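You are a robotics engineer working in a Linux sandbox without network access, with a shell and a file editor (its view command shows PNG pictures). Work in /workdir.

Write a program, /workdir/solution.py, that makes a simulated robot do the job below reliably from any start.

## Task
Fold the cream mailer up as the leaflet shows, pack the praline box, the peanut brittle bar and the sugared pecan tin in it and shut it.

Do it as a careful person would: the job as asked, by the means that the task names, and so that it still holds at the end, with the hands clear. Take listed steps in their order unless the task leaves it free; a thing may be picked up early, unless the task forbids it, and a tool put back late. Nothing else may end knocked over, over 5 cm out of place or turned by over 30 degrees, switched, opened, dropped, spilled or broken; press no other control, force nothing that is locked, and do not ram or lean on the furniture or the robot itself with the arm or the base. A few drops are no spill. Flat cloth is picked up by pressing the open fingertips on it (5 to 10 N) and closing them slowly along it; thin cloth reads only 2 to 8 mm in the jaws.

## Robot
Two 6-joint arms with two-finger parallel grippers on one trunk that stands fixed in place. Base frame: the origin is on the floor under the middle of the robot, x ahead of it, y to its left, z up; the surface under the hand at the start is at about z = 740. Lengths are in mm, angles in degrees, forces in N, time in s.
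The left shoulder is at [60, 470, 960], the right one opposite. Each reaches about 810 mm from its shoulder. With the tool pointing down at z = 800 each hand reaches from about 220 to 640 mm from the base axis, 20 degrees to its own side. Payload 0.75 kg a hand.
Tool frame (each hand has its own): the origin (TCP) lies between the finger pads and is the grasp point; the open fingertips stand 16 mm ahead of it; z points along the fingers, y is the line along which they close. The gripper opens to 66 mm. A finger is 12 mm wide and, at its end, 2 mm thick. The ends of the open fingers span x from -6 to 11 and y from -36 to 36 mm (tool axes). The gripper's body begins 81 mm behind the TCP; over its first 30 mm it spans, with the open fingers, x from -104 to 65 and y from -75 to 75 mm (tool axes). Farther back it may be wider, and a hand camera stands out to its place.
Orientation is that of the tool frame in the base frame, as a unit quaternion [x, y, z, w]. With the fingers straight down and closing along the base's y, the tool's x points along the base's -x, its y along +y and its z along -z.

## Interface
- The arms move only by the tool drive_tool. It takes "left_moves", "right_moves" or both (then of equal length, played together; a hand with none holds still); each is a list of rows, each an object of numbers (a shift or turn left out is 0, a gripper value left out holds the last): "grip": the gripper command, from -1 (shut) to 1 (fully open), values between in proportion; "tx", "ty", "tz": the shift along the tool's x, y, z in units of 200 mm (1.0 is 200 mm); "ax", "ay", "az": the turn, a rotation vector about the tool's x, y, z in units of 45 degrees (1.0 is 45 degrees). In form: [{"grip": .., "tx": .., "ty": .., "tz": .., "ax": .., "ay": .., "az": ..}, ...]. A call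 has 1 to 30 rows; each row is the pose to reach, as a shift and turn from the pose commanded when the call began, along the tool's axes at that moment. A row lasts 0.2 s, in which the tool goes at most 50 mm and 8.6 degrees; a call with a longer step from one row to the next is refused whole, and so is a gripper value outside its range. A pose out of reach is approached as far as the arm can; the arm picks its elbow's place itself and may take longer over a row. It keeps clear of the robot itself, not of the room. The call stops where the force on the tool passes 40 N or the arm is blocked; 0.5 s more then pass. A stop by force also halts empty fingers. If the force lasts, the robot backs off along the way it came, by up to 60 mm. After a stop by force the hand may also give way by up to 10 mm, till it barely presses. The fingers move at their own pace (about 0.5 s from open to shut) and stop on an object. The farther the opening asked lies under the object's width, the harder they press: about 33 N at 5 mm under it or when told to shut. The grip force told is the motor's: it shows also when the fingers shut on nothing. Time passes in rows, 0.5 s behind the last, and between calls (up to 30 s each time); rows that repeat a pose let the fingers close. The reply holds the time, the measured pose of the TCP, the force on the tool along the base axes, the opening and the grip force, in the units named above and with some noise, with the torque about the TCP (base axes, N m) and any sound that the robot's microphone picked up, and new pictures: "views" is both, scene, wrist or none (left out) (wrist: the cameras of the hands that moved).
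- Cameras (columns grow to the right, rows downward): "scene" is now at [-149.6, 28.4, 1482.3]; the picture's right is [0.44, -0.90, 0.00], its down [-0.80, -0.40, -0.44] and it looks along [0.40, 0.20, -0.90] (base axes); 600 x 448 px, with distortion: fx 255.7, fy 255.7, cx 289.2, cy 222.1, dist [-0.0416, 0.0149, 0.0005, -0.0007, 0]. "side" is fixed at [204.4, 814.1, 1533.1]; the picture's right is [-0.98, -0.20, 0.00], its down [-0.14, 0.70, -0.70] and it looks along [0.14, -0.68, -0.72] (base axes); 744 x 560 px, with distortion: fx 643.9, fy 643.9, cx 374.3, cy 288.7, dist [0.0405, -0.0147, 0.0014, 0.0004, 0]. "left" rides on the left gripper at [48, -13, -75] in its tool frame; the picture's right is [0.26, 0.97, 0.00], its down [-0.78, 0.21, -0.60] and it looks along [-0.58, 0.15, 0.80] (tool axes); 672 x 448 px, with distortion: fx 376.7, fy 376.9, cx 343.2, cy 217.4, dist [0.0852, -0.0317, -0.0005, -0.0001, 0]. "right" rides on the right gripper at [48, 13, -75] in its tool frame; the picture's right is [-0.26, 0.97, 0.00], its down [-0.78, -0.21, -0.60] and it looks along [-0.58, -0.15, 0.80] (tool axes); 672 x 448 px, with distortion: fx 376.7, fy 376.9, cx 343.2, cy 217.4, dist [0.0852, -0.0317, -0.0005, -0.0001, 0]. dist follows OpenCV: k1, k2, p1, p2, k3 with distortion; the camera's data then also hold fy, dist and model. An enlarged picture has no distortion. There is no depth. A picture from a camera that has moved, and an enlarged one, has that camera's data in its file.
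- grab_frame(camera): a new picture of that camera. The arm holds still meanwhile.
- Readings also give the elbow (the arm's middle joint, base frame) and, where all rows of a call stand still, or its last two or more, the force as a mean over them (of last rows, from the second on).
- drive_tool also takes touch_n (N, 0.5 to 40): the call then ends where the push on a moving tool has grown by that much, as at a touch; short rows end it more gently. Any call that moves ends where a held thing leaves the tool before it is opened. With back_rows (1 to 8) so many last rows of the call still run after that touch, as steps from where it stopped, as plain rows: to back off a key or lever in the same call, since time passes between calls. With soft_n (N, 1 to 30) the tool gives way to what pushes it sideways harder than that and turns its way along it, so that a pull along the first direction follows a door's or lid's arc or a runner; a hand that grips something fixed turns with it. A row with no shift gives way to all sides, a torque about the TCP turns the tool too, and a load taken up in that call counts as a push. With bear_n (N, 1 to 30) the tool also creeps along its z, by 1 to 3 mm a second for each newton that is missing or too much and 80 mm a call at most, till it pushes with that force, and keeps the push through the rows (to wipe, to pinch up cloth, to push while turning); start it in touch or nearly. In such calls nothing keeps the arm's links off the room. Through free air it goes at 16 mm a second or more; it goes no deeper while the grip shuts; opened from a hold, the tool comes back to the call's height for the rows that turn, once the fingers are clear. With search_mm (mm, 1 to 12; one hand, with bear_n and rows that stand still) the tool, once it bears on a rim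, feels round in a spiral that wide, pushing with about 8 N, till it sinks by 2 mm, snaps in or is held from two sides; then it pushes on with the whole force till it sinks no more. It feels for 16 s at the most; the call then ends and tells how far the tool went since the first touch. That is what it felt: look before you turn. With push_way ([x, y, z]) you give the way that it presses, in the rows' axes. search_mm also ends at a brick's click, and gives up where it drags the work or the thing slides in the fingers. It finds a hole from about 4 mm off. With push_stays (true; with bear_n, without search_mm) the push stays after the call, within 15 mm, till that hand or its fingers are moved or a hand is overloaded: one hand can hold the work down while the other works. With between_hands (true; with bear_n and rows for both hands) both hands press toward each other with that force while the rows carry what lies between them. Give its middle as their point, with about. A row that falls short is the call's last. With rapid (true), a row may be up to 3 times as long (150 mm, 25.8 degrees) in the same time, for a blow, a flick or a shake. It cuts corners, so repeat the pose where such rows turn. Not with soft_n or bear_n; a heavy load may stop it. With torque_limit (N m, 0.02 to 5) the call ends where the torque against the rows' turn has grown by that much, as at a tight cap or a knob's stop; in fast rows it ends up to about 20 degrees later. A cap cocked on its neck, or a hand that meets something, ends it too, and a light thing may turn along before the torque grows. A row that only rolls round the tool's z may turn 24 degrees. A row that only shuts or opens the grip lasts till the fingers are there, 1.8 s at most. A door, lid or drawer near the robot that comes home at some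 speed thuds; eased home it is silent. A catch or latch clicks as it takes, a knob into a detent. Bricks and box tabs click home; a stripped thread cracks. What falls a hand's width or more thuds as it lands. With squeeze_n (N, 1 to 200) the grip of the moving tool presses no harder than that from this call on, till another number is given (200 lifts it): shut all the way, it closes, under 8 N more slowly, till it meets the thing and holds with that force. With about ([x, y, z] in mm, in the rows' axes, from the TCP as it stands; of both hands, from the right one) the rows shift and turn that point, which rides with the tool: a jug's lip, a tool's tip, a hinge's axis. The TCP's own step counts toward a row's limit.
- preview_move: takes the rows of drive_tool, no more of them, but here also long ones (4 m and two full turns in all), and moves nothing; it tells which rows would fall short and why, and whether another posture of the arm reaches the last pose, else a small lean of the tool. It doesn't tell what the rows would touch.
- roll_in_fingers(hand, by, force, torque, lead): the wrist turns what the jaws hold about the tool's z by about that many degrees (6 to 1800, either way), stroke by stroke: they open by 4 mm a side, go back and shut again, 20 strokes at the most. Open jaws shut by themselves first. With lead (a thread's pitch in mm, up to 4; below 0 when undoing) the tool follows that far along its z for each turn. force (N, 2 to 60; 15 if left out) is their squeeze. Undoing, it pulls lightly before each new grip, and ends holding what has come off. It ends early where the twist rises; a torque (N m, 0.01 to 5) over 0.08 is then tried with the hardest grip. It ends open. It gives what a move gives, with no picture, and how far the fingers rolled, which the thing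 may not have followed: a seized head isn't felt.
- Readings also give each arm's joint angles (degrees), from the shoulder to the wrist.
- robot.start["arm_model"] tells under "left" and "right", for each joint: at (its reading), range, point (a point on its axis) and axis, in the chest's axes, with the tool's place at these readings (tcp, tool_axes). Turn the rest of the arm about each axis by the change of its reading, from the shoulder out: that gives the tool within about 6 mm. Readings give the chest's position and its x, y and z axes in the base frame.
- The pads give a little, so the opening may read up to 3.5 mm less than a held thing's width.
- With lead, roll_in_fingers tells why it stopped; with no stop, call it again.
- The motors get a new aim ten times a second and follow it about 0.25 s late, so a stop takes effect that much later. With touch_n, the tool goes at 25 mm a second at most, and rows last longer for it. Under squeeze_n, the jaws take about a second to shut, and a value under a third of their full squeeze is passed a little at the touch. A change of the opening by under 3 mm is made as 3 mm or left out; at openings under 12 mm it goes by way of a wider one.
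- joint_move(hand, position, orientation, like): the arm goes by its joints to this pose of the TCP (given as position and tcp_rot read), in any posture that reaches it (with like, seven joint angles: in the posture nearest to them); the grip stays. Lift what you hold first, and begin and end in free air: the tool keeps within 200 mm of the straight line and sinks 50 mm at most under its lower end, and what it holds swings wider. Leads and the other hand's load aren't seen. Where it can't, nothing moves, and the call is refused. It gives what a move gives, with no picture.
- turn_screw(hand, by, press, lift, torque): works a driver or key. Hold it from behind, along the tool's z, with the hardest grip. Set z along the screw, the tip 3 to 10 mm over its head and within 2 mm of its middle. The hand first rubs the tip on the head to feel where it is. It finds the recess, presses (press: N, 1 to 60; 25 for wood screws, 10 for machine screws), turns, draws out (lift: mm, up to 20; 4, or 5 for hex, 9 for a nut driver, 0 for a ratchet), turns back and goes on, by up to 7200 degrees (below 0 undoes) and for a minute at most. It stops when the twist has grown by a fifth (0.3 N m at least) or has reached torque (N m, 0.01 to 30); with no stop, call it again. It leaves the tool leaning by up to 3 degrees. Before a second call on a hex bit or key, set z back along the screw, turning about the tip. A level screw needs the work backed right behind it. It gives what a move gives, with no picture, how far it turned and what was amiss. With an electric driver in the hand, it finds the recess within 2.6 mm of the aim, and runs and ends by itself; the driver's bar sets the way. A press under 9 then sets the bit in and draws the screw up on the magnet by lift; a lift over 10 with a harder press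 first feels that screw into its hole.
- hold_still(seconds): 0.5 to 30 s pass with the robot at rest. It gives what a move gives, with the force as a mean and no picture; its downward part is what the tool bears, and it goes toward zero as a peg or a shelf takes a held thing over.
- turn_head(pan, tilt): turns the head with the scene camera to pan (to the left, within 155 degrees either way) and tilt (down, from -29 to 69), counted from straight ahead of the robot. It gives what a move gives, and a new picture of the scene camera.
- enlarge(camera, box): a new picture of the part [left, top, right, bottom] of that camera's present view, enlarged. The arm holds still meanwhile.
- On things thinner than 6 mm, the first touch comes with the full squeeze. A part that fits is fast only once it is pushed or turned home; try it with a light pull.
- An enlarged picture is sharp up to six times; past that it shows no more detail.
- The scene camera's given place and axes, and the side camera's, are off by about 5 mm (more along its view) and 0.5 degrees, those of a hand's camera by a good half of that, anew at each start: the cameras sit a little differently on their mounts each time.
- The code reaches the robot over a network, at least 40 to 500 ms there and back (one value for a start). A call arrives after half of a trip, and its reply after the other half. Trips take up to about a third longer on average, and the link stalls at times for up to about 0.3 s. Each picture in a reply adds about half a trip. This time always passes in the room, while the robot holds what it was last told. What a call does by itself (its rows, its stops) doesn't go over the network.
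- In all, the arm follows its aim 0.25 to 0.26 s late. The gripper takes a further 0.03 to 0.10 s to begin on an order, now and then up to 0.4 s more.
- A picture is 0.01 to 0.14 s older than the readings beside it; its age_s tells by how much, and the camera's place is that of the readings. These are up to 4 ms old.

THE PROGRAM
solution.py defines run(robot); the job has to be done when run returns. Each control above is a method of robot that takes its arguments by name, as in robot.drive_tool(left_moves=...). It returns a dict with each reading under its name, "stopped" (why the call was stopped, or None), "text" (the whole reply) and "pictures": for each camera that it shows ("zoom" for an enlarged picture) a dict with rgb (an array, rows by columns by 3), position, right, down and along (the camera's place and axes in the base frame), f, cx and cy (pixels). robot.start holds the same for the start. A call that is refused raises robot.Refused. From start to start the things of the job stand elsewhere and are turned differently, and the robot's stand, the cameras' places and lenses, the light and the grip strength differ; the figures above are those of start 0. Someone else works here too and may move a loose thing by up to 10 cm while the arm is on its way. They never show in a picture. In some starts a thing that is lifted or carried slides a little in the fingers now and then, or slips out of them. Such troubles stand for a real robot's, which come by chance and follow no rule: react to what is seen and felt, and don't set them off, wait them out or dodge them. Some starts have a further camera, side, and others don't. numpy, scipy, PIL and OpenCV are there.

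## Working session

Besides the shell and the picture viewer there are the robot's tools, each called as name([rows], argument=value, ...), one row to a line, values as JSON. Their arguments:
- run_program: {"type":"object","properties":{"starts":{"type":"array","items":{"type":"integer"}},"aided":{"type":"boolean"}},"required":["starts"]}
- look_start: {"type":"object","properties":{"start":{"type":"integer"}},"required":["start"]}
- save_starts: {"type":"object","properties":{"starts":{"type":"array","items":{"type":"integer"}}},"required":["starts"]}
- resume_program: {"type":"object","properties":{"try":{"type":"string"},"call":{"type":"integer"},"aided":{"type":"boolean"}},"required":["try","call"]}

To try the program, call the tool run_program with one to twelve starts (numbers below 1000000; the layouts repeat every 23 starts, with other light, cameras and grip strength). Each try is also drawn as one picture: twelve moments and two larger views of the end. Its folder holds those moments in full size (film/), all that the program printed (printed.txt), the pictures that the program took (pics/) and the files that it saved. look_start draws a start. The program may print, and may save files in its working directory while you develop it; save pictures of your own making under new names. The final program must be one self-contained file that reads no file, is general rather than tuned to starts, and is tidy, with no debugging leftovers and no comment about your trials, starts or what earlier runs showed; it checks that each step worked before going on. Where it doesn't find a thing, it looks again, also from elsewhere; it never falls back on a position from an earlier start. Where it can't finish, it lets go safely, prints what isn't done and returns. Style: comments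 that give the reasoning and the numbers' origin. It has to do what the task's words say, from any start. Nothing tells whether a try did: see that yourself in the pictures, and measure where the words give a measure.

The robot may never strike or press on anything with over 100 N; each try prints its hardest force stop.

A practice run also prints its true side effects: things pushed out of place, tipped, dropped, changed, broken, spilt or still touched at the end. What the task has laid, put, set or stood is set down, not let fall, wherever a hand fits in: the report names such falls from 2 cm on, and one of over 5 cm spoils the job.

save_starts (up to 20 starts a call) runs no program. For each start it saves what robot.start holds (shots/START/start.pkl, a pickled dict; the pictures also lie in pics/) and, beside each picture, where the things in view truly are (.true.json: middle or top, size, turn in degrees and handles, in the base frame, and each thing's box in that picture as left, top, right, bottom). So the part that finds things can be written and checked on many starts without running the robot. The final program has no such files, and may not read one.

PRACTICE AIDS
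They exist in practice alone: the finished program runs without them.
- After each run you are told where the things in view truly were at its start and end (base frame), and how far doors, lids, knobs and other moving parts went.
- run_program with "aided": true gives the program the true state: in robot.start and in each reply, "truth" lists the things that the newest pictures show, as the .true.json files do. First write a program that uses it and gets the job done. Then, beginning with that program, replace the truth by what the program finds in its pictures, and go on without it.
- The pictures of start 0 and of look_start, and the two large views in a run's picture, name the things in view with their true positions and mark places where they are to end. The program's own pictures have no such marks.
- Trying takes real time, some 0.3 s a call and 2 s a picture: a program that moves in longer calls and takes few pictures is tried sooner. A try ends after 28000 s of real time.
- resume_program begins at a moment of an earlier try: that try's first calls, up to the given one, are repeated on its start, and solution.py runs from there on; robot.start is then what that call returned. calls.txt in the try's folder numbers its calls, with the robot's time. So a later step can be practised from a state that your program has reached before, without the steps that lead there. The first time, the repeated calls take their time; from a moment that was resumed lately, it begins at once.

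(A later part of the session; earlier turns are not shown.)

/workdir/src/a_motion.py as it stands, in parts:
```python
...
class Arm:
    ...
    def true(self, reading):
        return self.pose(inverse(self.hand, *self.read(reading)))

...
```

```bash
cd /workdir && cat src/c_skills.py src/dev0.py mk.sh dry.py
```

```text
def leaning(side, out, back):
    """Direction of fingers whose wrist leans to the hand's own side and toward the lid."""
    return unit([-side * np.tan(np.radians(out)), -np.tan(np.radians(back)), -1])


class Job(DevRig):

    def way(self, p, R=None, width=None, push=(0, 0, 0), step=None):
        """A Way given in the mailer's frame."""
        M = self.box.R
        return Way(self.box.at(*p), None if R is None else M @ R, width, M @ np.array(push, float), step)

    def finger_way(self, p, R, width, other, **more):
        """The same for one finger's tip; the second finger lies toward `other` from it."""
        return self.way(p + R[:, 1] * np.sign(R[:, 1] @ other) * width / 2, R, width, **more)

    def feel_down(self, hand):
        """Sinks till the fingers rest on something; gives their place."""
        arm = self.arm[hand]
        for depth in (12, 4, 4):
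            self.move(hand, Way(arm.aim[0] - depth * Z, step=3))
            p = self.where(hand)[0]
            if DRY:
                return p + 4 * Z
            if p[2] - arm.aim[0][2] > 2:
                return p
        raise Trouble(f"the {hand} hand feels nothing under it")

    def press(self, hand, force):
        self.move(hand, Way(self.feel_down(hand), push=-force * Z))

    def hold(self, hand, x, y, R, force=22, width=0, above=120):
        self.move(hand, self.way([x, y, above], R, width), self.way([x, y, CARD + 8]))
        self.press(hand, force)

    def leave(self, hand, height=110, along=0):
        """Draws the hand back along its fingers, then up and out to its own side."""
        p, R = self.where(hand)
        back = p + 2 * Z - along * R[:, 2]
        x, y, z = self.box.local(back)
        z = max(z, height)
        self.move(hand, Way(p + 2 * Z), Way(back), self.way([x, y, z]), Way(self.box.at(SIDE[hand] * 230, y, z), loose=True))

    def enter(self, hand, way, height=110):
        """Takes up the posture beside the mailer, then comes in over `way` and down to it."""
        x, y, z = self.box.local(way.p)
        z = max(z, height)
        self.jump(hand, self.box.at(SIDE[hand] * 230, y, z + 20), way.R, self.arm[hand].joints(way.p, way.R))
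        self.move(hand, Way(self.box.at(x, y, z), way.R, way.width, loose=True), way)

    def lift_off(self, hand, height):
        p = self.where(hand)[0]
        self.move(hand, Way(p + 2 * Z), Way(p + height * Z))

    def drag(self, hand, goal):
        """Slides the flat blank to `goal` under two pressed fingertips."""
        angle = wrap(goal.yaw - self.box.yaw)
        turn = rot_z(angle)
        away = unit((goal.origin + self.box.origin - 2 * shoulder(hand)) * [1, 1, 0])
        R = rot_z(-angle / 2) @ axes(sin(25) * away - cos(25) * Z, np.cross(Z, away), -away)
        self.hold(hand, 0, 0, self.box.R.T @ R, 6, 66, 30)
        p, R = self.where(hand)
        end = goal.origin + turn @ (p - self.box.origin)
        drag = 3 * (end - p) / max(np.linalg.norm(end - p), 3)
        aim, facing = end, turn @ R
        for _ in range(3):
            self.move(hand, Way(aim, facing, push=drag - 6 * Z, step=8), Way(push=drag - 6 * Z))
            now, held = self.where(hand)
            lag, twist = (end - now) * [1, 1, 0], rotvec(turn @ R @ held.T)[2]
            print('lag', lag, round(twist, 1))
            if DRY or np.linalg.norm(lag) < 2 and abs(twist) < 1:
                break
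            aim, facing = aim + lag, rot_z(twist) @ facing
        self.move(hand, Way(*self.where(hand)))
        self.lift_off(hand, 30)
        self.box = goal

    def scoop(self, hand, hinge, inward, length, camera, angle):
        """Lifts a flat panel's edge with one finger, to `angle` about the crease through `hinge`.

        Gives the function for the finger's further way: tip(angle, radius).
        """
        R = axes(sin(15) * inward - cos(15) * Z, inward, camera)

        def tip(a, r, R=R, width=66, **more):
            return self.finger_way(hinge + r * (sin(a) * Z - cos(a) * inward), R, width, inward, **more)

        start = tip(0, length + 6)
        self.enter(hand, Way(start.p + 8 * Z, start.R, 66), 50)
        z = self.feel_down(hand)[2] - start.p[2]
        print('z', round(z, 1))
        self.arm[hand].shift[2] -= 0 if DRY else z

        def lift(*angles):
            for a in angles:
                chord, across = cos(a) * inward - sin(a) * Z, sin(a) * inward + cos(a) * Z
                yield tip(a, length, step=1.2 + a / 6,
                          push=np.interp(a, (20, 60) if abs(inward[1]) > 0.5 else (8, 25), (6.5, 2 if abs(inward[1]) > 0.5 else 3.5)) * chord + min(a / 15, 1, 22 / a) * 280 / length * across)

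        nudge = np.degrees(7 / length)
        for again in (False, True):
            self.move(hand, tip(0, length + 4, push=-2 * Z, step=3), tip(0, length, push=-2 * Z, step=2),
                      Way(push=self.box.R @ (7.5 * inward - 3 * Z)))
            self.near(hand, 'edge')
            if not again:
                self.move(hand, *lift(nudge / 4, nudge / 2, nudge))
                self.look('nudge', False)
                self.move(hand, tip(nudge / 4, length, push=3 * inward, step=2), tip(nudge / 4, length + 5, step=3))
                self.look('gap', False)
        self.move(hand, *lift(*[a for a in (1, 2, 4, 6, 9, 12, 16, 20, 25, 30, 35, 40, 50, 60, 70, 80) if a <= angle]))
        self.look('lifted', False); show(self, hand, self.box); self.near(hand, 'lifted')
        return tip

    def bend_back(self, hand):
        s, holder = SIDE[hand], OTHER[hand]
        self.enter(holder, self.way([-s * 42, 69, CARD + 8], axes(leaning(-s, 31, 18), rot_z(-s * 12) @ X, -Y), 0), 50)
        self.press(holder, 24)
        self.look('held')
        tip = self.scoop(hand, np.array([s * 15, 44, 0]), Y, 150.3, s * X, 80)
        self.expect(self.box.angles['back'] > 50, 'lift')
        self.call('hold_still', seconds=10)
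        self.move(hand, *[tip(a, 150.3, step=14) for a in (70, 60, 50, 44)], tip(40, 170))
        self.leave(holder, 30)
        self.leave(hand, 150)
        self.look('bent')

    def fold_front(self, hand):
        s, holder = SIDE[hand], OTHER[hand]
        tilt = self.box.angles['back']
        R = axes(leaning(-s, 38, 0), Y, -s * X)
        arc = lambda a: [-s * 12, 77 - 74 * cos(a), CARD + 74 * sin(a)]
        self.enter(holder, self.way(arc(tilt + 12), R, 66), 120)
        self.move(holder, *[self.way(arc(a), step=8) for a in np.linspace(tilt, 6, 5)])
        self.press(holder, 26)
        self.look('floor down')
        tip = self.scoop(hand, np.array([s * 22, -44, 0]), Y, 62.3, s * X, 60)
        self.expect(self.box.angles['front'] > 40, 'lift')
        self.move(hand, *[tip(a, 62.3, step=8) for a in (50, 40, 30)], tip(25, 75))
        self.hop(holder, self.way([-s * 20, 23, CARD + 8], axes(leaning(-s, 28, 9), X, Y), 0), 24)
        self.look('moved')
        self.push_front(hand)

    def slide(self, hand, shift):
        p = self.where(hand)[0]
        self.move(hand, Way(p, push=-8 * Z), Way(p + shift, push=4 * unit(shift) - 8 * Z, step=8), Way(push=-8 * Z))
        self.box = Mailer(self.box.origin + (self.where(hand)[0] - p) * [1, 1, 0], self.box.R, self.box.angles)
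        self.move(hand, Way(self.where(hand)[0], push=-16 * Z))

    def hop(self, hand, way, force):
        self.lift_off(hand, 8)
        self.move(hand, way)
        self.press(hand, force)

    def push_front(self, hand):
        s = SIDE[hand]
        hinge, rest = np.array([s * 22, -44, CARD / 2]), self.box.angles['front']

        def tip(a, off=0, depth=14, force=1, **more):
            lean = np.interp(a, (60, 110), (30, 15))
            R = axes(leaning(s, np.interp(a, (60, 110), (0, 20)), -lean), Y, s * X)
            along, across = sin(a) * Z - cos(a) * Y, sin(a) * Y + cos(a) * Z
            steep = min(a, 90 - lean)
            down = cos(90 - lean - steep) * along + sin(90 - lean - steep) * across
            p = hinge + 62.3 * along - CARD / 2 * across - depth * down - off * Y
            return self.finger_way(p, R, np.interp(a, (90, 120), (66, 40)), Y, step=7,
                                   push=force * min(a - rest, a / 2) / 10 * (across - np.interp(a, (90, 125), (0.7, 0)) * along))

        self.move(hand, tip(rest, 12), tip(rest, 1))
        for part in ((40, 50, 60), (70, 80, 90), (100, 110, 120), (130, 137, 142)):
            self.move(hand, *[tip(a) for a in part if a > rest + 3])
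            self.look(part[-1], False); show(self, hand, self.box)
        self.near(hand, 'over', front=141, back=47)
        self.call('hold_still', seconds=10)
        snap(self, self.box.at(0, 0, 40), w=130)
        self.move(hand, *[tip(a, force=(a - 85) / 56) for a in (130, 115, 100, 85)], tip(70, force=0))
        self.move(hand, Way(self.arm[hand].aim[0] + 60 * Z))
        self.look('released')

    def fold_back(self, hand):
        s, holder = SIDE[hand], OTHER[hand]
        rest = self.box.angles['back']
        flat = Mailer([0, 0, 0], np.eye(3))

        def grip(a, off=0, width=None, force=0, facing=None):
            z = -s * sin(62) * X - cos(62) * Y
            p = flat.folded({'back': a}).on('lid', s * (62 + off), 171, CARD / 2)
            R = rot(max(a, facing or 0) * X) @ axes(z, Z, Y)
            return self.way(p, R, width, force * np.interp(a, (50, 90, 143), (1, 3, 5)) * -Z, step=12)

        self.enter(hand, grip(rest, 88, 66, facing=68))
        self.move(hand, grip(rest, 0, 66, facing=68), grip(44, 0, 50, facing=58), grip(49, 0, 25), Way(width=0), Way(), Way(), Way())
        self.look('pinched', False); show(self, hand, self.box); self.near(hand, 'pinched', ('lid', 'tuck', 'left wing'), back=50)
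        self.leave(holder, 50)
        for part in ((60, 70, 80), (90, 100), (110, 120), (130, 137, 143)):
            self.move(hand, *[grip(a, force=1) for a in part])
            self.look(part[-1], False); show(self, hand, self.box); self.near(hand, part[-1], ('lid', 'tuck', 'left wing'), back=part[-1])
        self.call('hold_still', seconds=10)
        snap(self, self.box.at(0, 0, 40), w=130)
        self.move(hand, *[grip(a, force=(a - 85) / 56) for a in (130, 115, 100, 85)])
        self.move(hand, Way(width=50), Way(), Way(), grip(85, 95))
        self.look('released')

    def hold_wall(self, hand):
        s, rest = SIDE[hand], self.box.angles['front']

        def grip(a, r, width, **more):
            R = rot((90 - a) * X) @ axes(leaning(s, 20, 0), Y, -s * X)
            return self.way(np.array([s * 45, -44, CARD / 2]) + (r - 36) * 0.36 * s * X + r * (sin(a) * Z - cos(a) * Y), R, width, **more)

        self.enter(hand, grip(rest, 75, 36), 90)
        self.move(hand, grip(rest, 36, 36), Way(width=0), Way(), Way(), grip(89, 36, 0, step=3))
        self.move(hand, Way(self.where(hand)[0], push=-14 * Z))
        self.look('wall held', False); show(self, hand, self.box)

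    def let_go(self, hand):
        self.move(hand, Way(self.where(hand)[0]), Way(width=30), Way(), Way())
        self.leave(hand, 100, 45)

    def fold_ear(self, hand, wall, first):
        s, name = SIDE[hand], f"{hand} {wall} ear"
        end = 1 if wall == "back" else -1

        def tip(a, force=3, off=0, out=0):
            swing = np.interp(a, (0, 150), (10, -15))
            z = np.array([-s * sin(51) * cos(swing), -end * sin(51) * sin(swing), -cos(51)])
            R = self.box.R @ axes(z, X, -Y)
            A, t = self.box.folded({name: a, wall: np.interp(a, (0, 90), (self.box.angles[wall], 90))}).frames()[name]
            across = A[:, 2]
            off += 5.5 * abs(across @ R[:, 0]) + 2 * abs(across @ R[:, 1])
            p = A @ [s * (119.8 + out), end * 66, 0] + t - off * across
            inward = np.interp(a, (80, 120), (0, 1)) * (across @ self.box.R[:, 1]) * self.box.R[:, 1]
            return Way(p, R, 0, force * (across - inward), step=7)

        rest = self.box.angles[name]
        away = tip(rest, 0, 10, 45)
        if first:
            self.enter(hand, away, 90)
        else:
            self.move(hand, Way(away.p, away.R))
        self.move(hand, tip(rest, 0, 8))
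        self.near(hand, 'ear start')
        for part in ((0, 15, 30), (45, 60, 75, 90), (105, 120, 135, 145)):
            self.move(hand, *[tip(a) for a in part if a >= rest])
            self.look(part[-1], False); show(self, hand, self.box)
        self.near(hand, 'ear end', **{name: 150})
        self.call('hold_still', seconds=5)
        self.look('held', False)
        self.move(hand, *[tip(a, 0) for a in (130, 110, 90, 70)])
        self.move(hand, self.way([s * 165, 0, 25]))
        self.look('released')

    def raise_side(self, hand):
        s = SIDE[hand]
        tip = self.scoop(hand, np.array([s * 93.3, -22, 0]), -s * X, 128.7, Y, 30)
        self.move(hand, *[tip(a, 128.7, step=12) for a in (20, 12)], tip(10, 142))
        self.look('side bent')

    def side_way(self, hand, a, leading=False, off=0, force=1):
        """A finger behind the side flap's free edge; `a` is the inner wall's angle from flat."""
        s = SIDE[hand]
        lean = np.interp(a, (100, 180), (20, 0))
        R = self.box.R @ axes(leaning(s, lean, np.interp(a, (40, 100), (0, -8))), X, Y)
        A, t = self.box.folded(self.rolled(hand, a)).frames()[hand + " inner"]
        inward = R[:, 1] * np.sign(R[:, 1] @ self.box.R @ (-s * X))
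        face = unit(R[:, 2] - 0.42 * leading * inward)
        down = face if face @ A[:, 2] < 0 and a < 120 else -s * A[:, 0]
        p = A @ [s * 222, -18, 0] + t + 15 * down - (off + 2 * leading * (a < 180)) * inward
        width = 66 if a < 195 else self.box.local(p)[0] * -s + 97
        push = force * np.interp(a, (10, 90, 100, 130, 180, 270), (0.5, 1.2, 3, 2, 2.5, 4)) * A[:, 2]
        push = push - force * s * np.interp(a, (45, 70, 150, 180, 200), (2.5, 0, 0, -1.5, 0)) * A[:, 0]
        return Way(p + (-1 if leading else 1) * width / 2 * inward, R, width, push, step=8)

    def rolled(self, hand, a):
        roll = max(a - 90, 0)
        return {hand + " outer": min(a, 90), hand + " top": np.interp(roll, (0, 90, 120, 180), (0, 80, 100, 90)),
                hand + " inner": np.interp(roll, (0, 90, 120, 180), (0, 10, 20, 90))}

    def side_go(self, hand, *angles, **more):
        self.move(hand, *[self.side_way(hand, a, **more) for a in angles])
        self.call('grab_frame', camera=hand); self.look(angles[-1], False); show(self, hand, self.box); self.near(hand, angles[-1], [('t', hand + ' inner')], **self.rolled(hand, angles[-1]))

    def stand_side(self, hand):
        rest = self.box.angles[hand + " outer"]
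        first = self.side_way(hand, rest, off=14, force=0)
        self.move(hand, Way(first.p, first.R), self.side_way(hand, rest, off=1, force=0))
        self.side_go(hand, *[a for a in (rest, 16, 20, 25, 30, 40, 50, 60, 70, 80, 90) if a >= rest])
        self.side_go(hand, 100, 110)
        self.call('hold_still', seconds=5)
        self.move(hand, *[self.side_way(hand, a, force=0) for a in (90, 75, 60, 45)], self.side_way(hand, 40, off=8, force=0))
        self.move(hand, Way(self.arm[hand].aim[0] + 60 * Z))
        self.look('stood')

    def roll_side(self, hand):
        rest = 50 if DRY else sum(self.box.angles[f"{hand} {name}"] for name in ("outer", "top", "inner"))
        first = self.side_way(hand, rest, True, off=14, force=0)
        self.move(hand, Way(first.p + 45 * Z, first.R), first, self.side_way(hand, rest, True, off=1, force=0))
        for part in ([rest] + [a for a in (45, 52, 60, 70, 80, 90) if a > rest], (100, 110, 120, 135, 150, 165, 180), (190, 200, 210, 220, 230, 240)):
            self.side_go(hand, *part, leading=True)
        self.lock_side(hand)

    def lock_side(self, hand):
        out = SIDE[hand] * self.box.R[:, 0]
        self.side_go(hand, 250, 260, 270, leading=True)
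        self.move(hand, Way(self.where(hand)[0], width=0, push=3 * out), *[Way(push=3 * out)] * 3)
        self.look('squeezed', False); show(self, hand, self.box)
        p = self.where(hand)[0]
        for squeeze, force in ((12, 18), (12, 26), (18, 32)):
            self.move(hand, *[Way(p, push=7 * out - force * Z)] * 4, squeeze_n=squeeze)
            self.look(f'down {force}', False); show(self, hand, self.box); print(self.reading[hand + '_grasp_force'])
        self.move(hand, Way(self.where(hand)[0]))
        self.move(hand, Way(width=40), Way(), Way(), squeeze_n=200)

    def where(self, hand):
        return self.arm[hand].aim if DRY else Rig.where(self, hand)

    def expect(self, ok, what):
        if not ok and not DRY:
            raise Trouble(what)

    def near(self, hand, tag='', skip=(), **angles):
        if DRY:
            a, o = self.arm[hand], self.arm[OTHER[hand]]
            b = self.box.folded({k.replace('_', ' '): v for k, v in angles.items()})
            sk = [('t', 'floor'), ('f', 'floor')]
            print('near', tag, hand[0], near(hand, *a.aim, max(a.width, 3), b, (*o.aim, o.width), skip=sk + list(skip)), 'q', np.round(a.q), '| other', near(OTHER[hand], *o.aim, o.width, b, skip=sk), file=sys.stderr)

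    def look(self, tag='', pic=True):
        if DRY:
            self.box = self.box.folded({'bent': {'back': 38}, 'moved': {'front': 27}, 'side bent': {'right outer': 12, 'left outer': 12}}.get(tag, {})) if hasattr(self, 'box') else truth(self)
        if not DRY or not hasattr(self, 'box'):
            b = truth(self, pic, tag)
            self.seen = b
            if not pic and hasattr(self, 'box'):
                self.box = self.box.folded(b.angles)
            elif b.R[2, 2] > 0.9995:
                self.box = Mailer(np.r_[b.origin[:2], 740], rot_z(b.yaw), b.angles)
            else:       # raised about the back crease: where the floor will come down
                R = rot_z(b.yaw)
                self.box = Mailer(np.r_[(b.at(0, 44, 1.5) - R @ [0, 44, 1.5])[:2], 740], R, b.angles)
        self.extra = {'box': (self.box.origin, self.box.R, self.box.angles)}
        self.keep()


def begin(robot, run=None, call=None):
    g = resume(robot, run, call) if run else setup(robot)
    g.__class__ = Job
    if run:
        g.box = Mailer(*g.extra['box'])
    else:
        g.look(pic=False)
    return g
import pickle,os,sys
DRY=os.environ.get('DRY')
np.set_printoptions(precision=1,suppress=True,linewidth=200)
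class Count:
    def __init__(s,robot): s._r=robot; s.n=0; s.start=robot.start; s.Refused=robot.Refused; s.log=[]
    def __getattr__(s,name):
        def f(**k):
            s.n+=1; r=getattr(s._r,name)(**k)
            if r['pictures']: s.log.append((s.n,r))
            for l in r['text'].split('\n'):
                if any(w in l for w in ('sound','heard','click','thud')): print('   ',s.n,l)
            return r
        return f
def myname(n): return n[13:].replace('lid wing','wing').replace('wall top','top').replace(' wall','').replace(' flap','')
def short(n): return ''.join(w[0] for w in n.replace('wing','W').replace('top','T').replace('tuck','K').replace('lid','D').split())
KNOWN={}
def pivot(n):
    P=PANELS[n]; y={'front ear':-76.1,'back ear':76.4,'wing':147.9}.get(n.split(' ',1)[-1],P[1][1]); return P[1][0],y,1.5
def true_mailer(T,known=KNOWN):
    ms=[t for t in T if t['name']=='cream mailer']; parts={myname(t['name']):t for t in T if 'now' in t}
    known.update({n:t['now'] for n,t in parts.items()})
    if not ms: return None,parts,None
    m=ms[0]
    hid=[]
    for n in parts:
        k=PANELS[n][0]
        while k!='floor':
            if k not in parts and k not in hid: hid.append(k)
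            k=PANELS[k][0]
    mk=lambda x:Mailer(x[:3],rot_z(x[3])@rot([x[4],x[5],0]),{**known,**dict(zip(hid,x[6:]))})
    def res(x):
        b=mk(x); F=b.frames(); o=[b.at(0,0,1.5)-m['centre'],[wrap(x[3]-m['yaw']),np.hypot(x[4],x[5])-m['tilt']],[.003*(v-known.get(k,0)) for k,v in zip(hid,x[6:])]]
        for n,t in parts.items(): o+=[F[n][0]@pivot(n)+F[n][1]-t['pivot'],60*(F[n][0]@PANELS[n][2]-t['axis'])]
        return np.concatenate(o)
    x=least_squares(res,[*m['centre'],m['yaw'],-m['tilt']-.01,0.01,*[known.get(k,0) for k in hid]],loss='soft_l1').x
    if m['tilt']<.6 and abs(x[2]-740)<1.5: x[2]=740; x[4:6]=0
    x[6:]=wrap(x[6:]-60)+60; known.update(zip(hid,x[6:]))
    return mk(x),parts,m
def truth(g,pic=False,tag=''):
    if pic: g.call('grab_frame',camera='scene')
    if 'truth' not in g.reading: return
    b,parts,m=true_mailer(g.reading['truth'])
    if b is None: print('  no mailer',tag); return g.box
    print(f"  #{g.robot.n} {tag} t{g.reading['t']:.0f}",b.origin[:2],round(b.yaw,1),f"tilt{m['tilt']}" if m['tilt'] else '',' '.join(f"{short(n)}{'=' if n in parts else '~'}{v:.0f}" for n,v in b.angles.items() if abs(v)>1.5))
    return b
def show(g,h,b,tag=''):
    p,R=g.where(h); print(f'  #{g.robot.n}',tag,h[0],b.local(p),'err',(p-g.arm[h].aim[0])@b.R,'F',np.round(np.array(g.reading[h+'_contact_force'])@b.R),'w',g.reading[h+'_width'])
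def lean(x,y,close):
    """tool leaning to mailer x, y by these angles"""
    return axes([-np.tan(np.radians(x)),-np.tan(np.radians(y)),-1],np.array(close,float))
class DevRig(Rig):
    states={}
    rd={}
    def keep(s):
        s.rd[s.robot.n]={k:v for k,v in s.reading.items() if k not in ('pictures','arm_model')}; pickle.dump(s.rd,open('readings.pkl','wb'))
        s.states[s.robot.n]=({h:dict(a.__dict__) for h,a in s.arm.items()},dict(KNOWN),dict(getattr(s,'extra',{}))); pickle.dump(s.states,open('states.pkl','wb'))
    def call(s,*a,**k): r=Rig.call(s,*a,**k); s.keep(); return r
    def jump(s,*a,**k): Rig.jump(s,*a,**k); s.keep()
def resume(robot,run,call):
    import glob
    g=DevRig.__new__(DevRig); g.robot=Count(robot); g.reading=robot.start; g.robot.n=call
    st,kn,g.extra=pickle.load(open(glob.glob(f'/workdir/runs/{run:03d}_*')[0]+'/states.pkl','rb'))[call]; KNOWN.update({k:wrap(v-60)+60 for k,v in kn.items()})
    g.arm={h:Arm.__new__(Arm) for h in HANDS}
    for h in HANDS: g.arm[h].__dict__.update(st[h])
    return g
START=pickle.load(open('/workdir/shots/4/start.pkl','rb'))
def setup(robot,park=True):
    g=DevRig(Count(robot)); g.arm['left'].zero=np.array([.27,-.86,.72,1.01,-1.1,.15]); g.arm['right'].zero=np.array([.16,-.43,.36,.81,-1.1,5.17])
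    g.arm['left'].shift=-4.4*Z; g.arm['right'].shift=-5.2*Z
    if park:
        D=axes(-Z,Y); g.jump('left',[330,350,950],D); g.jump('right',[330,-350,950],D); g.call('turn_head',pan=0,tilt=55)
    return g
def snap(g,C,cam='side',w=130):
    p=START['pictures'].get(cam) if cam=='side' else None
    if p is None: p=[r for n,r in g.robot.log if cam in r['pictures']][-1]['pictures'][cam]
    d=C-p['position']; z=d@p['along']; u,v=p['cx']+p['f']*(d@p['right'])/z,p['cy']+p['f']*(d@p['down'])/z; w=w*1.8*p['f']/z
    g.call('enlarge',camera=cam,box=[int(u-w),int(v-w*.75),int(u+w),int(v+w*.75)])
def touch(g,h,p,R=None,width=None,force=0,above=12):
    g.move(h,Way(p+above*Z,R,width),Way(p-1*Z,step=3))
    for i in range(6):
        q=g.where(h)[0]
        if q[2]-g.arm[h].aim[0][2]>2: break
        g.move(h,Way(g.arm[h].aim[0]-3*Z,step=3))
    q=g.where(h)[0]
    if force: g.move(h,Way(q,push=-force*Z))
    return q
def tipzoom(g,h,s,w=66,r=45):
    """enlarge the hand camera around the fingertip on tool side s"""
    p=START['pictures'][h]; st=START; R=Rotation.from_quat(st[h+'_tcp_rot']).as_matrix()
    d=st[h+'_position']+R@(TIP+[0,s*w/2,-3])-p['position']; z=d@p['along']; u,v=p['cx']+p['f']*(d@p['right'])/z,p['cy']+p['f']*(d@p['down'])/z
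    g.call('enlarge',camera=h,box=[int(u-r*4/3),int(v-r),int(u+r*4/3),int(v+r)])
def handsnap(g,h,C,w=25):
    p=g.call('grab_frame',camera=h)['pictures'][h]
    d=C-p['position']; z=d@p['along']; u,v=p['cx']+p['f']*(d@p['right'])/z,p['cy']+p['f']*(d@p['down'])/z; w=max(w*p['f']/z,56)
    u=np.clip(u,w,671-w); v=np.clip(v,w*.75,447-w*.75)
    g.call('enlarge',camera=h,box=[int(u-w),int(v-w*.75),int(u+w),int(v+w*.75)])
#!/bin/bash
cd /workdir; cat src/a_motion.py src/b_mailer.py src/dev0.py src/chk.py src/c_skills.py exp/$1.py > solution.py
"""kinematic dry run of solution.py: catches typos and reach errors"""
import pickle,sys,json,os,numpy as np
from scipy.spatial.transform import Rotation as Ro
def box(x,y,z): return np.array([[a,b,c] for a in np.linspace(*x,5) for b in np.linspace(*y,5) for c in np.linspace(*z,5)],float)
HP=np.vstack([box((-19,19),(-75,75),(-106,-79)),box((-37,28),(-30,30),(-140,-90)),box((-105,-37),(-22,22),(-140,-100)),box((-26,28),(-28,28),(-225,-140)),box((38,65),(-25,25),(-97,-72))])
class Fake:
    class Refused(Exception): pass
    def __init__(s,n):
        s.start=pickle.load(open(f'/workdir/shots/{n}/start.pkl','rb')); s.start['truth']=json.load(open(f'/workdir/shots/{n}/pics/000_scene.true.json'))['things']; s.r=dict(s.start); s.start['truth'][0]['centre'][0]+=float(os.environ.get('DX',0))
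    def joint_move(s,hand,position,orientation,like=None):
        s.r[hand+'_position']=list(position); s.r[hand+'_tcp_rot']=list(orientation); return dict(s.r)
    def drive_tool(s,**k):
        for h in ('left','right'):
            if h+'_moves' in k:
                a=np.array([[0]*6]+[[w.get(n,0) for n in ('tx','ty','tz','ax','ay','az')] for w in k[h+'_moves']]); assert len(a)<=31
                d=np.linalg.norm(np.diff(a[:,:3],axis=0),axis=1).max()*200; Q=Ro.from_rotvec(a[:,3:]*45,degrees=True); t=np.degrees((Q[:-1].inv()*Q[1:]).magnitude().max())
                assert d<50 and t<8.6,(d,t)
                R=Ro.from_quat(s.r[h+'_tcp_rot'])
                for row,qq in zip(a,Q):
                    P=(R*qq).apply(HP)+s.r[h+'_position']+R.apply(row[:3]*200); c=np.maximum(P[:,0]-180,P[:,2]-833).min()
                    if c<5: print('stand',h,round(c),file=sys.stderr); break
                pass; s.r[h+'_position']=(s.r[h+'_position']+R.apply(a[-1,:3]*200)).tolist(); s.r[h+'_tcp_rot']=(R*Q[-1]).as_quat().tolist()
        return dict(s.r)
    def preview_move(s,**k): return {**s.r,'text':'every row is in reach'}
    def __getattr__(s,n): return lambda **k: dict(s.r)
os.environ['DRY']='1'
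import runpy,io,contextlib
os.chdir('/workdir/tmp')
f=runpy.run_path('/workdir/solution.py')['run']
F=Fake(int(sys.argv[1]) if len(sys.argv)==2 else 4)
import re,glob
m=re.search(r'begin\(robot,(\d+),(\d+)\)',open('/workdir/solution.py').read())
if m:
    d=glob.glob(f'/workdir/runs/{int(m[1]):03d}_*')[0]; F.r.update(pickle.load(open(d+'/readings.pkl','rb'))[int(m[2])]); F.start=dict(F.r)
    for h,a in pickle.load(open(d+'/states.pkl','rb'))[int(m[2])][0].items():
        p,R=a['sent']; F.r[h+'_position']=(p-R@[2.5,0,15]).tolist(); F.r[h+'_tcp_rot']=Ro.from_matrix(R).as_quat().tolist()
with contextlib.redirect_stdout(io.StringIO()): f(F)
print('dry ok')
```

```bash
cd /workdir && python3 sheet.py 53 'pics/*zoom.png' 2 672 && cat exp/e23.py && cat src/chk.py && cat exp/opt.py && cat sheet.py
```

```text
/workdir/runs/053_start4 2
def run(robot):
    g=begin(robot,52,441)
    g.look(); b=g.box
    g.jump('left',[330,350,950],axes(-Z,Y)); g.jump('right',[330,-350,950],axes(-Z,Y))
    g.call('grab_frame',camera='scene'); snap(g,b.at(0,30,90),'scene',w=100); snap(g,b.at(0,30,90),w=85)
    for p,z,cam in (([150,-90,130],[-.6,.8,-.1],Z),([190,130,150],[-1,-.1,-.2],Y),([120,-150,70],[-.7,.6,-.3],Z)):
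        z=unit(z); R=b.R@axes(z,np.cross(z,cam),cam)
        try: g.jump('right',b.at(*p),R); g.call('grab_frame',camera='right')
        except Exception as e: print(e)
from scipy.spatial import cKDTree
def _box(x,y,z,n=5,m=9): return np.array([[a,b,c] for a in np.linspace(*x,n) for b in np.linspace(*y,m) for c in np.linspace(*z,n)],float)
_HP={}
def hand_parts(w):
    w=round(w)
    if w in _HP: return _HP[w]
    P={'rail':_box((-19,19),(-75,75),(-106,-79),4,16),'body':_box((-37,28),(-30,30),(-140,-90),4,5),'dummy':_box((-112,-37),(-22,22),(-140,-100),6,4),'wrist':_box((-26,28),(-28,28),(-225,-140),5,4),'cam':_box((38,65),(-25,25),(-97,-72),3,5)}
    P={k:v-TIP for k,v in P.items()}
    for s in (-1,1):
        f=lambda ds:np.array([[a*(5.5+.32*min(d,68)),s*(w/2+(1-c)*.1*d+c*(2+.42*min(d,68))),-d] for d in ds for a in np.linspace(-1,1,5) for c in (0,.5,1)])
        P[f'f{s:+d}']=f(np.arange(24,95,4)); P[f't{s:+d}']=f(np.arange(0,24,3))
    _HP[w]=P; return P
_SDF={}
def _sdf(n):
    if n not in _SDF:
        im=np.zeros((1000,1000),'u1'); cv2.fillPoly(im,[np.round((PANELS[n][3]+500)*8).astype(int)],1,shift=3)
        _SDF[n]=cv2.distanceTransform(1-im,cv2.DIST_L2,5)-cv2.distanceTransform(im,cv2.DIST_L2,5)
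    return _SDF[n]
def gaps(h,p,R,w,b=None,other=None,skip=()):
    out={}; F=b.frames() if b is not None else {}
    if other is not None: tree=cKDTree(np.vstack(list(hand_parts(other[2]).values()))@other[1].T+other[0])
    for k,v in hand_parts(w).items():
        P=v@R.T+p
        if k[0]!='t': out[k+'/table']=P[:,2].min()-740
        out[k+'/stand']=np.maximum(P[:,0]-180,P[:,2]-833).min()-8
        for n,(A,t) in F.items():
            if n in skip or (k[0],n) in skip: continue
            L=(P-t)@A; dz=np.maximum(abs(L[:,2]-1.5)-1.5,0); i=np.clip(np.round(L[:,:2]+500).astype(int),0,999); e=_sdf(n)[i[:,1],i[:,0]]
            d=np.hypot(np.maximum(e,0),dz); j=(e<0)&(dz<4)
            if j.any() and (L[e<0,2].max()>1.5>L[e<0,2].min()): d=np.r_[d,-min(-e[j].min(),L[e<0,2].max(),3-L[e<0,2].min())]
            out[k+'/'+short(n)]=d.min()
        if other is not None: out[k+'/other']=tree.query(P)[0].min()-10
    out['room']=joint_room(inverse(h,p,R))
    return out
def near(h,p,R,w,b=None,other=None,lim=5,skip=()):
    return ', '.join(f'{k} {d:.0f}' for k,d in gaps(h,p,R,w,b,other,skip).items() if d<lim)
def draw(b,hands,name='/workdir/tmp/a.png',views=((20,35),(-90,0),(0,0),(0,90))):
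    ims=[]
    for az,el in views:
        V=np.array([[1,0,0],[0,-sin(el),-cos(el)],[0,cos(el),-sin(el)]])@rot_z(az)@rot_z(90); c=b.at(0,20,70)
        pr=lambda P:np.round((P-c)@V.T[:,:2]*1.0+[260,210]).astype(int)
        im=np.full((400,520,3),255,'u1')
        for n,(A,t) in b.frames().items(): cv2.polylines(im,[pr(np.c_[PANELS[n][3],np.full(len(PANELS[n][3]),1.5)]@A.T+t)],True,(0,120,200),1)
        for (p,R,w),col in zip(hands,((200,0,0),(0,150,0))):
            for v in hand_parts(w).values(): cv2.polylines(im,[cv2.convexHull(pr(v@R.T+p))],True,col,1)
        ims.append(im)
    cv2.imwrite(name,np.vstack([np.hstack(ims[:2]),np.hstack(ims[2:])]))
import os; os.environ['DRY']='1'
for f in ('a_motion','b_mailer','dev0','chk'): exec(open(f'/workdir/src/{f}.py').read())
def leaning(side, out, back): return unit([-side * np.tan(np.radians(out)), -np.tan(np.radians(back)), -1])
def B(cx=380,cy=0,yaw=-90,**a): return Mailer([cx,cy,740],rot_z(yaw),{k.replace('_',' '):v for k,v in a.items()})
def P(b,p,R,w): return b.at(*p),b.R@R,w
def fingerP(b,p,R,w,other): return P(b,p+R[:,1]*np.sign(R[:,1]@other)*w/2,R,w)
def search(f,lo,hi,n=500,seed=0):
    rng=np.random.default_rng(seed); lo,hi=np.array(lo,float),np.array(hi,float); X_=rng.uniform(lo,hi,(n//2,len(lo))); V=[f(x) for x in X_]; res=[]
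    for i in np.argsort(V)[::-1][:3]:
        x,v=X_[i],V[i]
        for k in range(n//4):
            y=np.clip(x+rng.normal(size=len(x))*(hi-lo)*.08*(1-.8*k/(n//4)),lo,hi); u=f(y)
            if u>v: x,v=y,u
        res.append((round(v,1),np.round(x)))
    return res
def tilted(b,a):
    """floor raised about the back hinge by a, the back panel staying where it is"""
    R=b.R@rot(-a*X); h=np.array([0,44,1.5]); return Mailer(b.at(*h)-R@h,R,{**b.angles,'back':a})
import sys,glob,cv2,numpy as np
# usage: sheet.py [run|-] pattern cols width [first last]
run=sorted(glob.glob('/workdir/runs/*'))[-1] if sys.argv[1]=='-' else glob.glob(f'/workdir/runs/{int(sys.argv[1]):03d}_*')[0]
fs=sorted(glob.glob(f'{run}/{sys.argv[2]}')); cols=int(sys.argv[3]); w=int(sys.argv[4]); h=w*3//4
if len(sys.argv)>5: fs=eval('fs['+sys.argv[5]+']') if ':' in sys.argv[5] else [fs[int(i)] for i in sys.argv[5].split(',')]
ims=[]
for f in fs:
    im=cv2.resize(cv2.imread(f),(w,h),interpolation=cv2.INTER_AREA); cv2.putText(im,f.split('/')[-1][:-4],(3,16),0,.55,(0,255,0),2); ims.append(im)
while len(ims)%cols: ims.append(ims[0]*0)
cv2.imwrite('/workdir/tmp/a.png',np.vstack([np.hstack(ims[i:i+cols]) for i in range(0,len(ims),cols)])); print(run,len(fs))
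```

View /workdir/tmp/a.png

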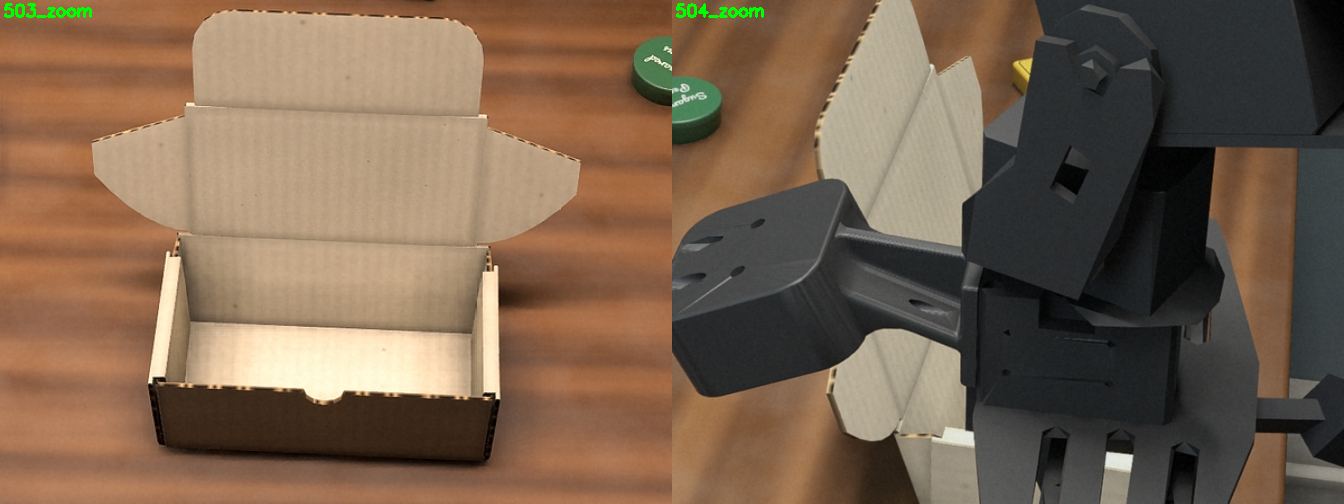

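View /workdir/runs/053_start4/pics/507_right.png

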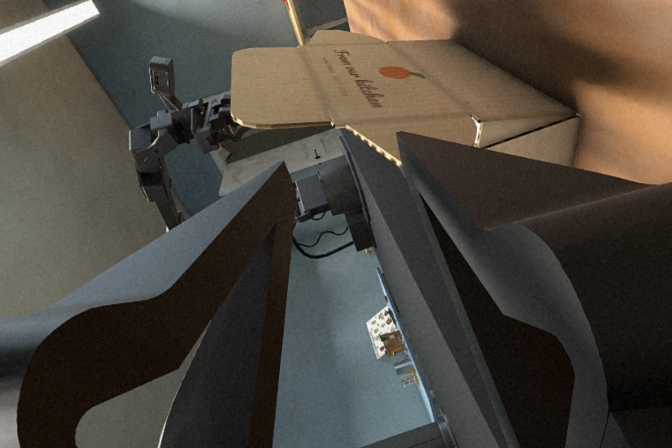

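```bash
cd /workdir && python3 -c "
import json
d=json.load(open('shots/4/pics/000_scene.true.json'))
for t in d['things']: print({k:v for k,v in t.items() if k!='box'})
print({k:v for k,v in d.items() if k!='things'})
" | cut -c1-420; ls runs/052_start4; tail -30 runs/052_start4/printed.txt
```

```text
{'name': 'cream mailer', 'centre': [353.0, -24.0, 741.0], 'size': [186.0, 88.0, 3.0], 'yaw': -94.0, 'tilt': 0, 'foot_top_z': [740.0, 743.0]}
{'name': 'praline box', 'centre': [559.0, 249.0, 748.0], 'size': [95.0, 50.0, 16.0], 'yaw': 8.0, 'tilt': 0, 'foot_top_z': [740.0, 756.0]}
{'name': 'cream mailer inside', 'top': [357.0, -25.0, 743.0], 'size': [142.0, 61.0], 'yaw': -94.0}
{'name': 'peanut brittle bar', 'centre': [391.0, -324.0, 748.0], 'size': [100.0, 40.0, 16.0], 'yaw': 33.0, 'tilt': 0, 'foot_top_z': [740.0, 756.0]}
{'name': 'sugared pecan tin', 'centre': [629.0, -235.0, 748.0], 'size': [53.0, 53.0, 16.0], 'yaw': 49.0, 'tilt': 0, 'foot_top_z': [740.0, 756.0]}
{'name': 'cream mailer right outer wall', 'centre': [345.0, -149.0, 741.0], 'moves': 'turns', 'axis': [-1.0, 0.06, 0.0], 'pivot': [347.0, -117.0, 741.0], 'now': -0.0, 'shut_open': [90.0, 0.0]}
{'name': 'cream mailer right wall top', 'centre': [343.0, -184.0, 741.0], 'moves': 'turns', 'axis': [-1.0, 0.06, 0.0], 'pivot': [343.0, -180.0, 741.0], 'now': -0.0, 'shut_open': [90.0, 0.0]}
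{'name': 'cream mailer right front ear', 'centre': [273.0, -128.0, 741.0], 'handles': [[276.0, -142.0, 741.0]], 'moves': 'turns', 'axis': [-1.0, 0.06, 0.0], 'pivot': [272.0, -109.0, 741.0], 'now': -0.0, 'shut_open': [90.0, 0.0]}
{'name': 'cream mailer right inner wall', 'centre': [341.0, -218.0, 741.0], 'handles': [[340.0, -241.0, 741.0]], 'moves': 'turns', 'axis': [-1.0, 0.06, 0.0], 'pivot': [343.0, -187.0, 741.0], 'now': -0.0, 'shut_open': [90.0, 0.0]}
{'name': 'cream mailer right back ear', 'centre': [420.0, -138.0, 741.0], 'handles': [[416.0, -150.0, 741.0]], 'moves': 'turns', 'axis': [-1.0, 0.06, 0.0], 'pivot': [424.0, -119.0, 741.0], 'now': 0.0, 'shut_open': [90.0, 0.0]}
{'name': 'cream mailer left front ear', 'centre': [287.0, 89.0, 741.0], 'handles': [[291.0, 102.0, 741.0]], 'moves': 'turns', 'axis': [1.0, -0.06, 0.0], 'pivot': [283.0, 70.0, 741.0], 'now': -0.0, 'shut_open': [90.0, 0.0]}
{'name': 'cream mailer front wall', 'centre': [278.0, -20.0, 741.0], 'moves': 'turns', 'axis': [0.06, 1.0, 0.0], 'pivot': [309.0, -22.0, 741.0], 'now': -0.0, 'shut_open': [90.0, 0.0]}
{'name': 'cream mailer left outer wall', 'centre': [361.0, 100.0, 741.0], 'moves': 'turns', 'axis': [1.0, -0.06, 0.0], 'pivot': [359.0, 69.0, 741.0], 'now': -0.0, 'shut_open': [90.0, 0.0]}
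{'name': 'cream mailer left wall top', 'centre': [363.0, 135.0, 741.0], 'moves': 'turns', 'axis': [1.0, -0.06, 0.0], 'pivot': [363.0, 132.0, 741.0], 'now': -0.0, 'shut_open': [90.0, 0.0]}
{'name': 'cream mailer back wall', 'centre': [429.0, -29.0, 741.0], 'moves': 'turns', 'axis': [-0.06, -1.0, 0.0], 'pivot': [397.0, -27.0, 741.0], 'now': -0.0, 'shut_open': [90.0, 0.0]}
{'name': 'cream mailer left inner wall', 'centre': [366.0, 169.0, 741.0], 'handles': [[367.0, 192.0, 741.0]], 'moves': 'turns', 'axis': [1.0, -0.06, 0.0], 'pivot': [364.0, 138.0, 741.0], 'now': -0.0, 'shut_open': [90.0, 0.0]}
{'time_s': 0.0}
calls.txt
film
film.png
pics
printed.txt
readings.pkl
solution.py
states.pkl
  #419 270 t501 [374.8  -4.1] -93.6  f=89 b=73 lo=90 lT=71 li=110 lfe=89 lbe=89 ro=90 rT=95 ri=85 rfe~89 rbe=89
  #419  l [-89.2 -18.1  24.1] err [ 1.8 -0.1  3.4] F [7. 3. 1.] w 10.4
  #421 squeezed t503 [374.2  -2.9] -93.4  f=89 b=73 lo=90 lT=77 li=103 lfe=89 lbe=89 ro=90 rT=95 ri=85 rfe~89 rbe=89
  #421  l [-90.7 -19.2  23.6] err [-1.4 -1.1 -0.6] F [ 0. -1.  0.] w 8.1
  #423 down 18 t505 [373.8  -2.5] -93.0  f=89 b=73 lo=90 lT=78 li=102 lfe=89 lbe=89 ro=90 rT=95 ri=85 rfe~89 rbe=89
  #423  l [-91.4 -19.7  23. ] err [-0.8 -0.6 -0.5] F [ 9.  5. 11.] w 8.9
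14.8
  #425 down 26 t507 [373.8  -2.4] -93.0  f=89 b=73 lo=90 lT=80 li=101 lfe=89 lbe=89 ro=90 rT=95 ri=85 rfe~89 rbe=89
  #425  l [-91.7 -19.8  22.9] err [-1.  -0.6 -0.7] F [ 8.  4. 15.] w 8.9
13.2
    427 heard: click
  #427 down 32 t509 [373.8  -2.4] -93.0  f=89 b=73 lo=90 lT=81 li=100 lfe=89 lbe=89 ro=90 rT=95 ri=85 rfe~89 rbe=89
  #427  l [-91.8 -19.7  22.7] err [-1.1 -0.5 -0.9] F [12.  8. 22.] w 8.9
16.9
  #432 open t512 [373.3  -2. ] -92.8  f=89 b=73 lo=90 lT=81 li=98 lfe=89 lbe=89 ro=90 rT=95 ri=85 rfe~89 rbe=89
  #441 done t525 [373.3  -2. ] -92.8  f~89 b~73 lo=90 lT=81 li=98 lfe=89 lbe=89 ro=90 rT=95 ri=85 rfe~89 rbe=89
```

```bash
cd /workdir
python3 -c "
import json,numpy as np
for n in range(23):
    d={t['name']:t for t in json.load(open(f'shots/{n}/pics/000_scene.true.json'))['things']}
    for c in ('side','left','right'):
        try:
            for t in json.load(open(f'shots/{n}/pics/000_{c}.true.json'))['things']: d.setdefault(t['name'],t)
        except Exception: pass
    s=f'{n:2d} '
    for k in ('cream mailer','praline box','peanut brittle bar','sugared pecan tin'):
        if k not in d: s+=' | none'; continue
        t=d[k]; c=t['centre']; r=min(np.hypot(c[0]-60,c[1]-470),np.hypot(c[0]-60,c[1]+470))
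        s+=f\" | {c[0]:4.0f} {c[1]:5.0f} y{t['yaw']:5.0f} r{r:4.0f}\"
    print(s,[k for k in d if not k.startswith(('cream','praline','peanut','sugared'))])
"
```

```text
 0  |  423    87 y  103 r 528 |  403   437 y   63 r 345 |  350  -135 y -164 r 443 |  234  -153 y  -90 r 362 []
 1  |  366  -117 y  -70 r 467 |  508   364 y  168 r 460 |  544  -358 y  175 r 497 |  301  -341 y -105 r 273 []
 2  |  393    25 y  -55 r 556 |  512   268 y  -62 r 495 |  635  -218 y  145 r 628 |  400  -270 y -157 r 394 []
 3  |  372    39 y  -96 r 532 |  592   386 y  170 r 539 |  656  -143 y  159 r 680 |  379  -303 y  -49 r 360 []
 4  |  353   -24 y  -94 r 534 |  559   249 y    8 r 546 |  391  -324 y   33 r 362 |  629  -235 y   49 r 616 []
 5  |  356    12 y -109 r 545 |  561   233 y   77 r 554 |  530  -249 y  124 r 519 |  449  -355 y   42 r 406 []
 6  |  323    45 y -109 r 500 |  503   301 y -162 r 474 |  404  -244 y -141 r 412 |  536  -156 y   -4 r 570 []
 7  |  337   -65 y  -52 r 491 |  584   300 y   10 r 551 |  504  -276 y   68 r 485 |  394  -312 y   43 r 369 []
 8  |  345   -20 y  -82 r 533 |  389   372 y  133 r 343 |  514  -241 y  -21 r 508 |  386  -298 y   -5 r 369 []
 9  |  379  -192 y  -64 r 423 |  528   174 y  -74 r 554 |  637  -479 y   50 r 577 |  351  -407 y  122 r 298 []
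10  |  348    99 y  -91 r 470 |  539   322 y   32 r 501 |  482  -112 y  -41 r 553 |  449  -289 y -160 r 429 []
11  |  367   -64 y  -98 r 509 |  527   266 y -148 r 510 |  430  -359 y  113 r 386 |  616  -286 y  -58 r 586 []
12  |  362   -49 y -104 r 518 |  536   155 y  -32 r 571 |  440  -444 y -101 r 381 |  513  -302 y    0 r 483 []
13  |  370    71 y  -88 r 505 |  413   461 y   78 r 353 |  644   -88 y   -5 r 698 |  520  -260 y  -15 r 506 []
14  |  335   -12 y  -97 r 534 |  636   209 y  131 r 632 |  440  -290 y  -29 r 420 |  400  -395 y   89 r 348 []
15  |  421   -22 y   31 r 575 |  407   278 y   45 r 397 |  431  -278 y  109 r 418 |  423  -422 y -123 r 366 []
16  |  350    92 y -168 r 476 |  578   393 y  176 r 524 |  430  -236 y  171 r 438 |  266  -235 y  -44 r 313 []
17  |  331  -211 y -110 r 375 |  546   229 y  -71 r 542 |  353  -421 y   97 r 297 |  518  -454 y   78 r 458 []
18  |  455  -163 y  139 r 500 |  414   184 y   24 r 455 |  451  -441 y  -73 r 392 |  286  -382 y  117 r 243 []
19  |  378    30 y -102 r 543 |  515   326 y -179 r 477 |  486  -223 y   97 r 492 |  458  -336 y  -88 r 420 []
20  |  307    28 y  -81 r 506 |  495   367 y   44 r 447 |  456  -190 y   -2 r 485 |  553  -302 y   68 r 521 []
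21  |  298  -169 y -127 r 384 |  295   252 y   66 r 321 |  411  -469 y   98 r 351 |  281  -463 y  180 r 221 []
22  |  323    11 y -100 r 529 |  552   235 y -106 r 545 |  444  -261 y   33 r 437 |  249  -363 y  -26 r 217 []
```

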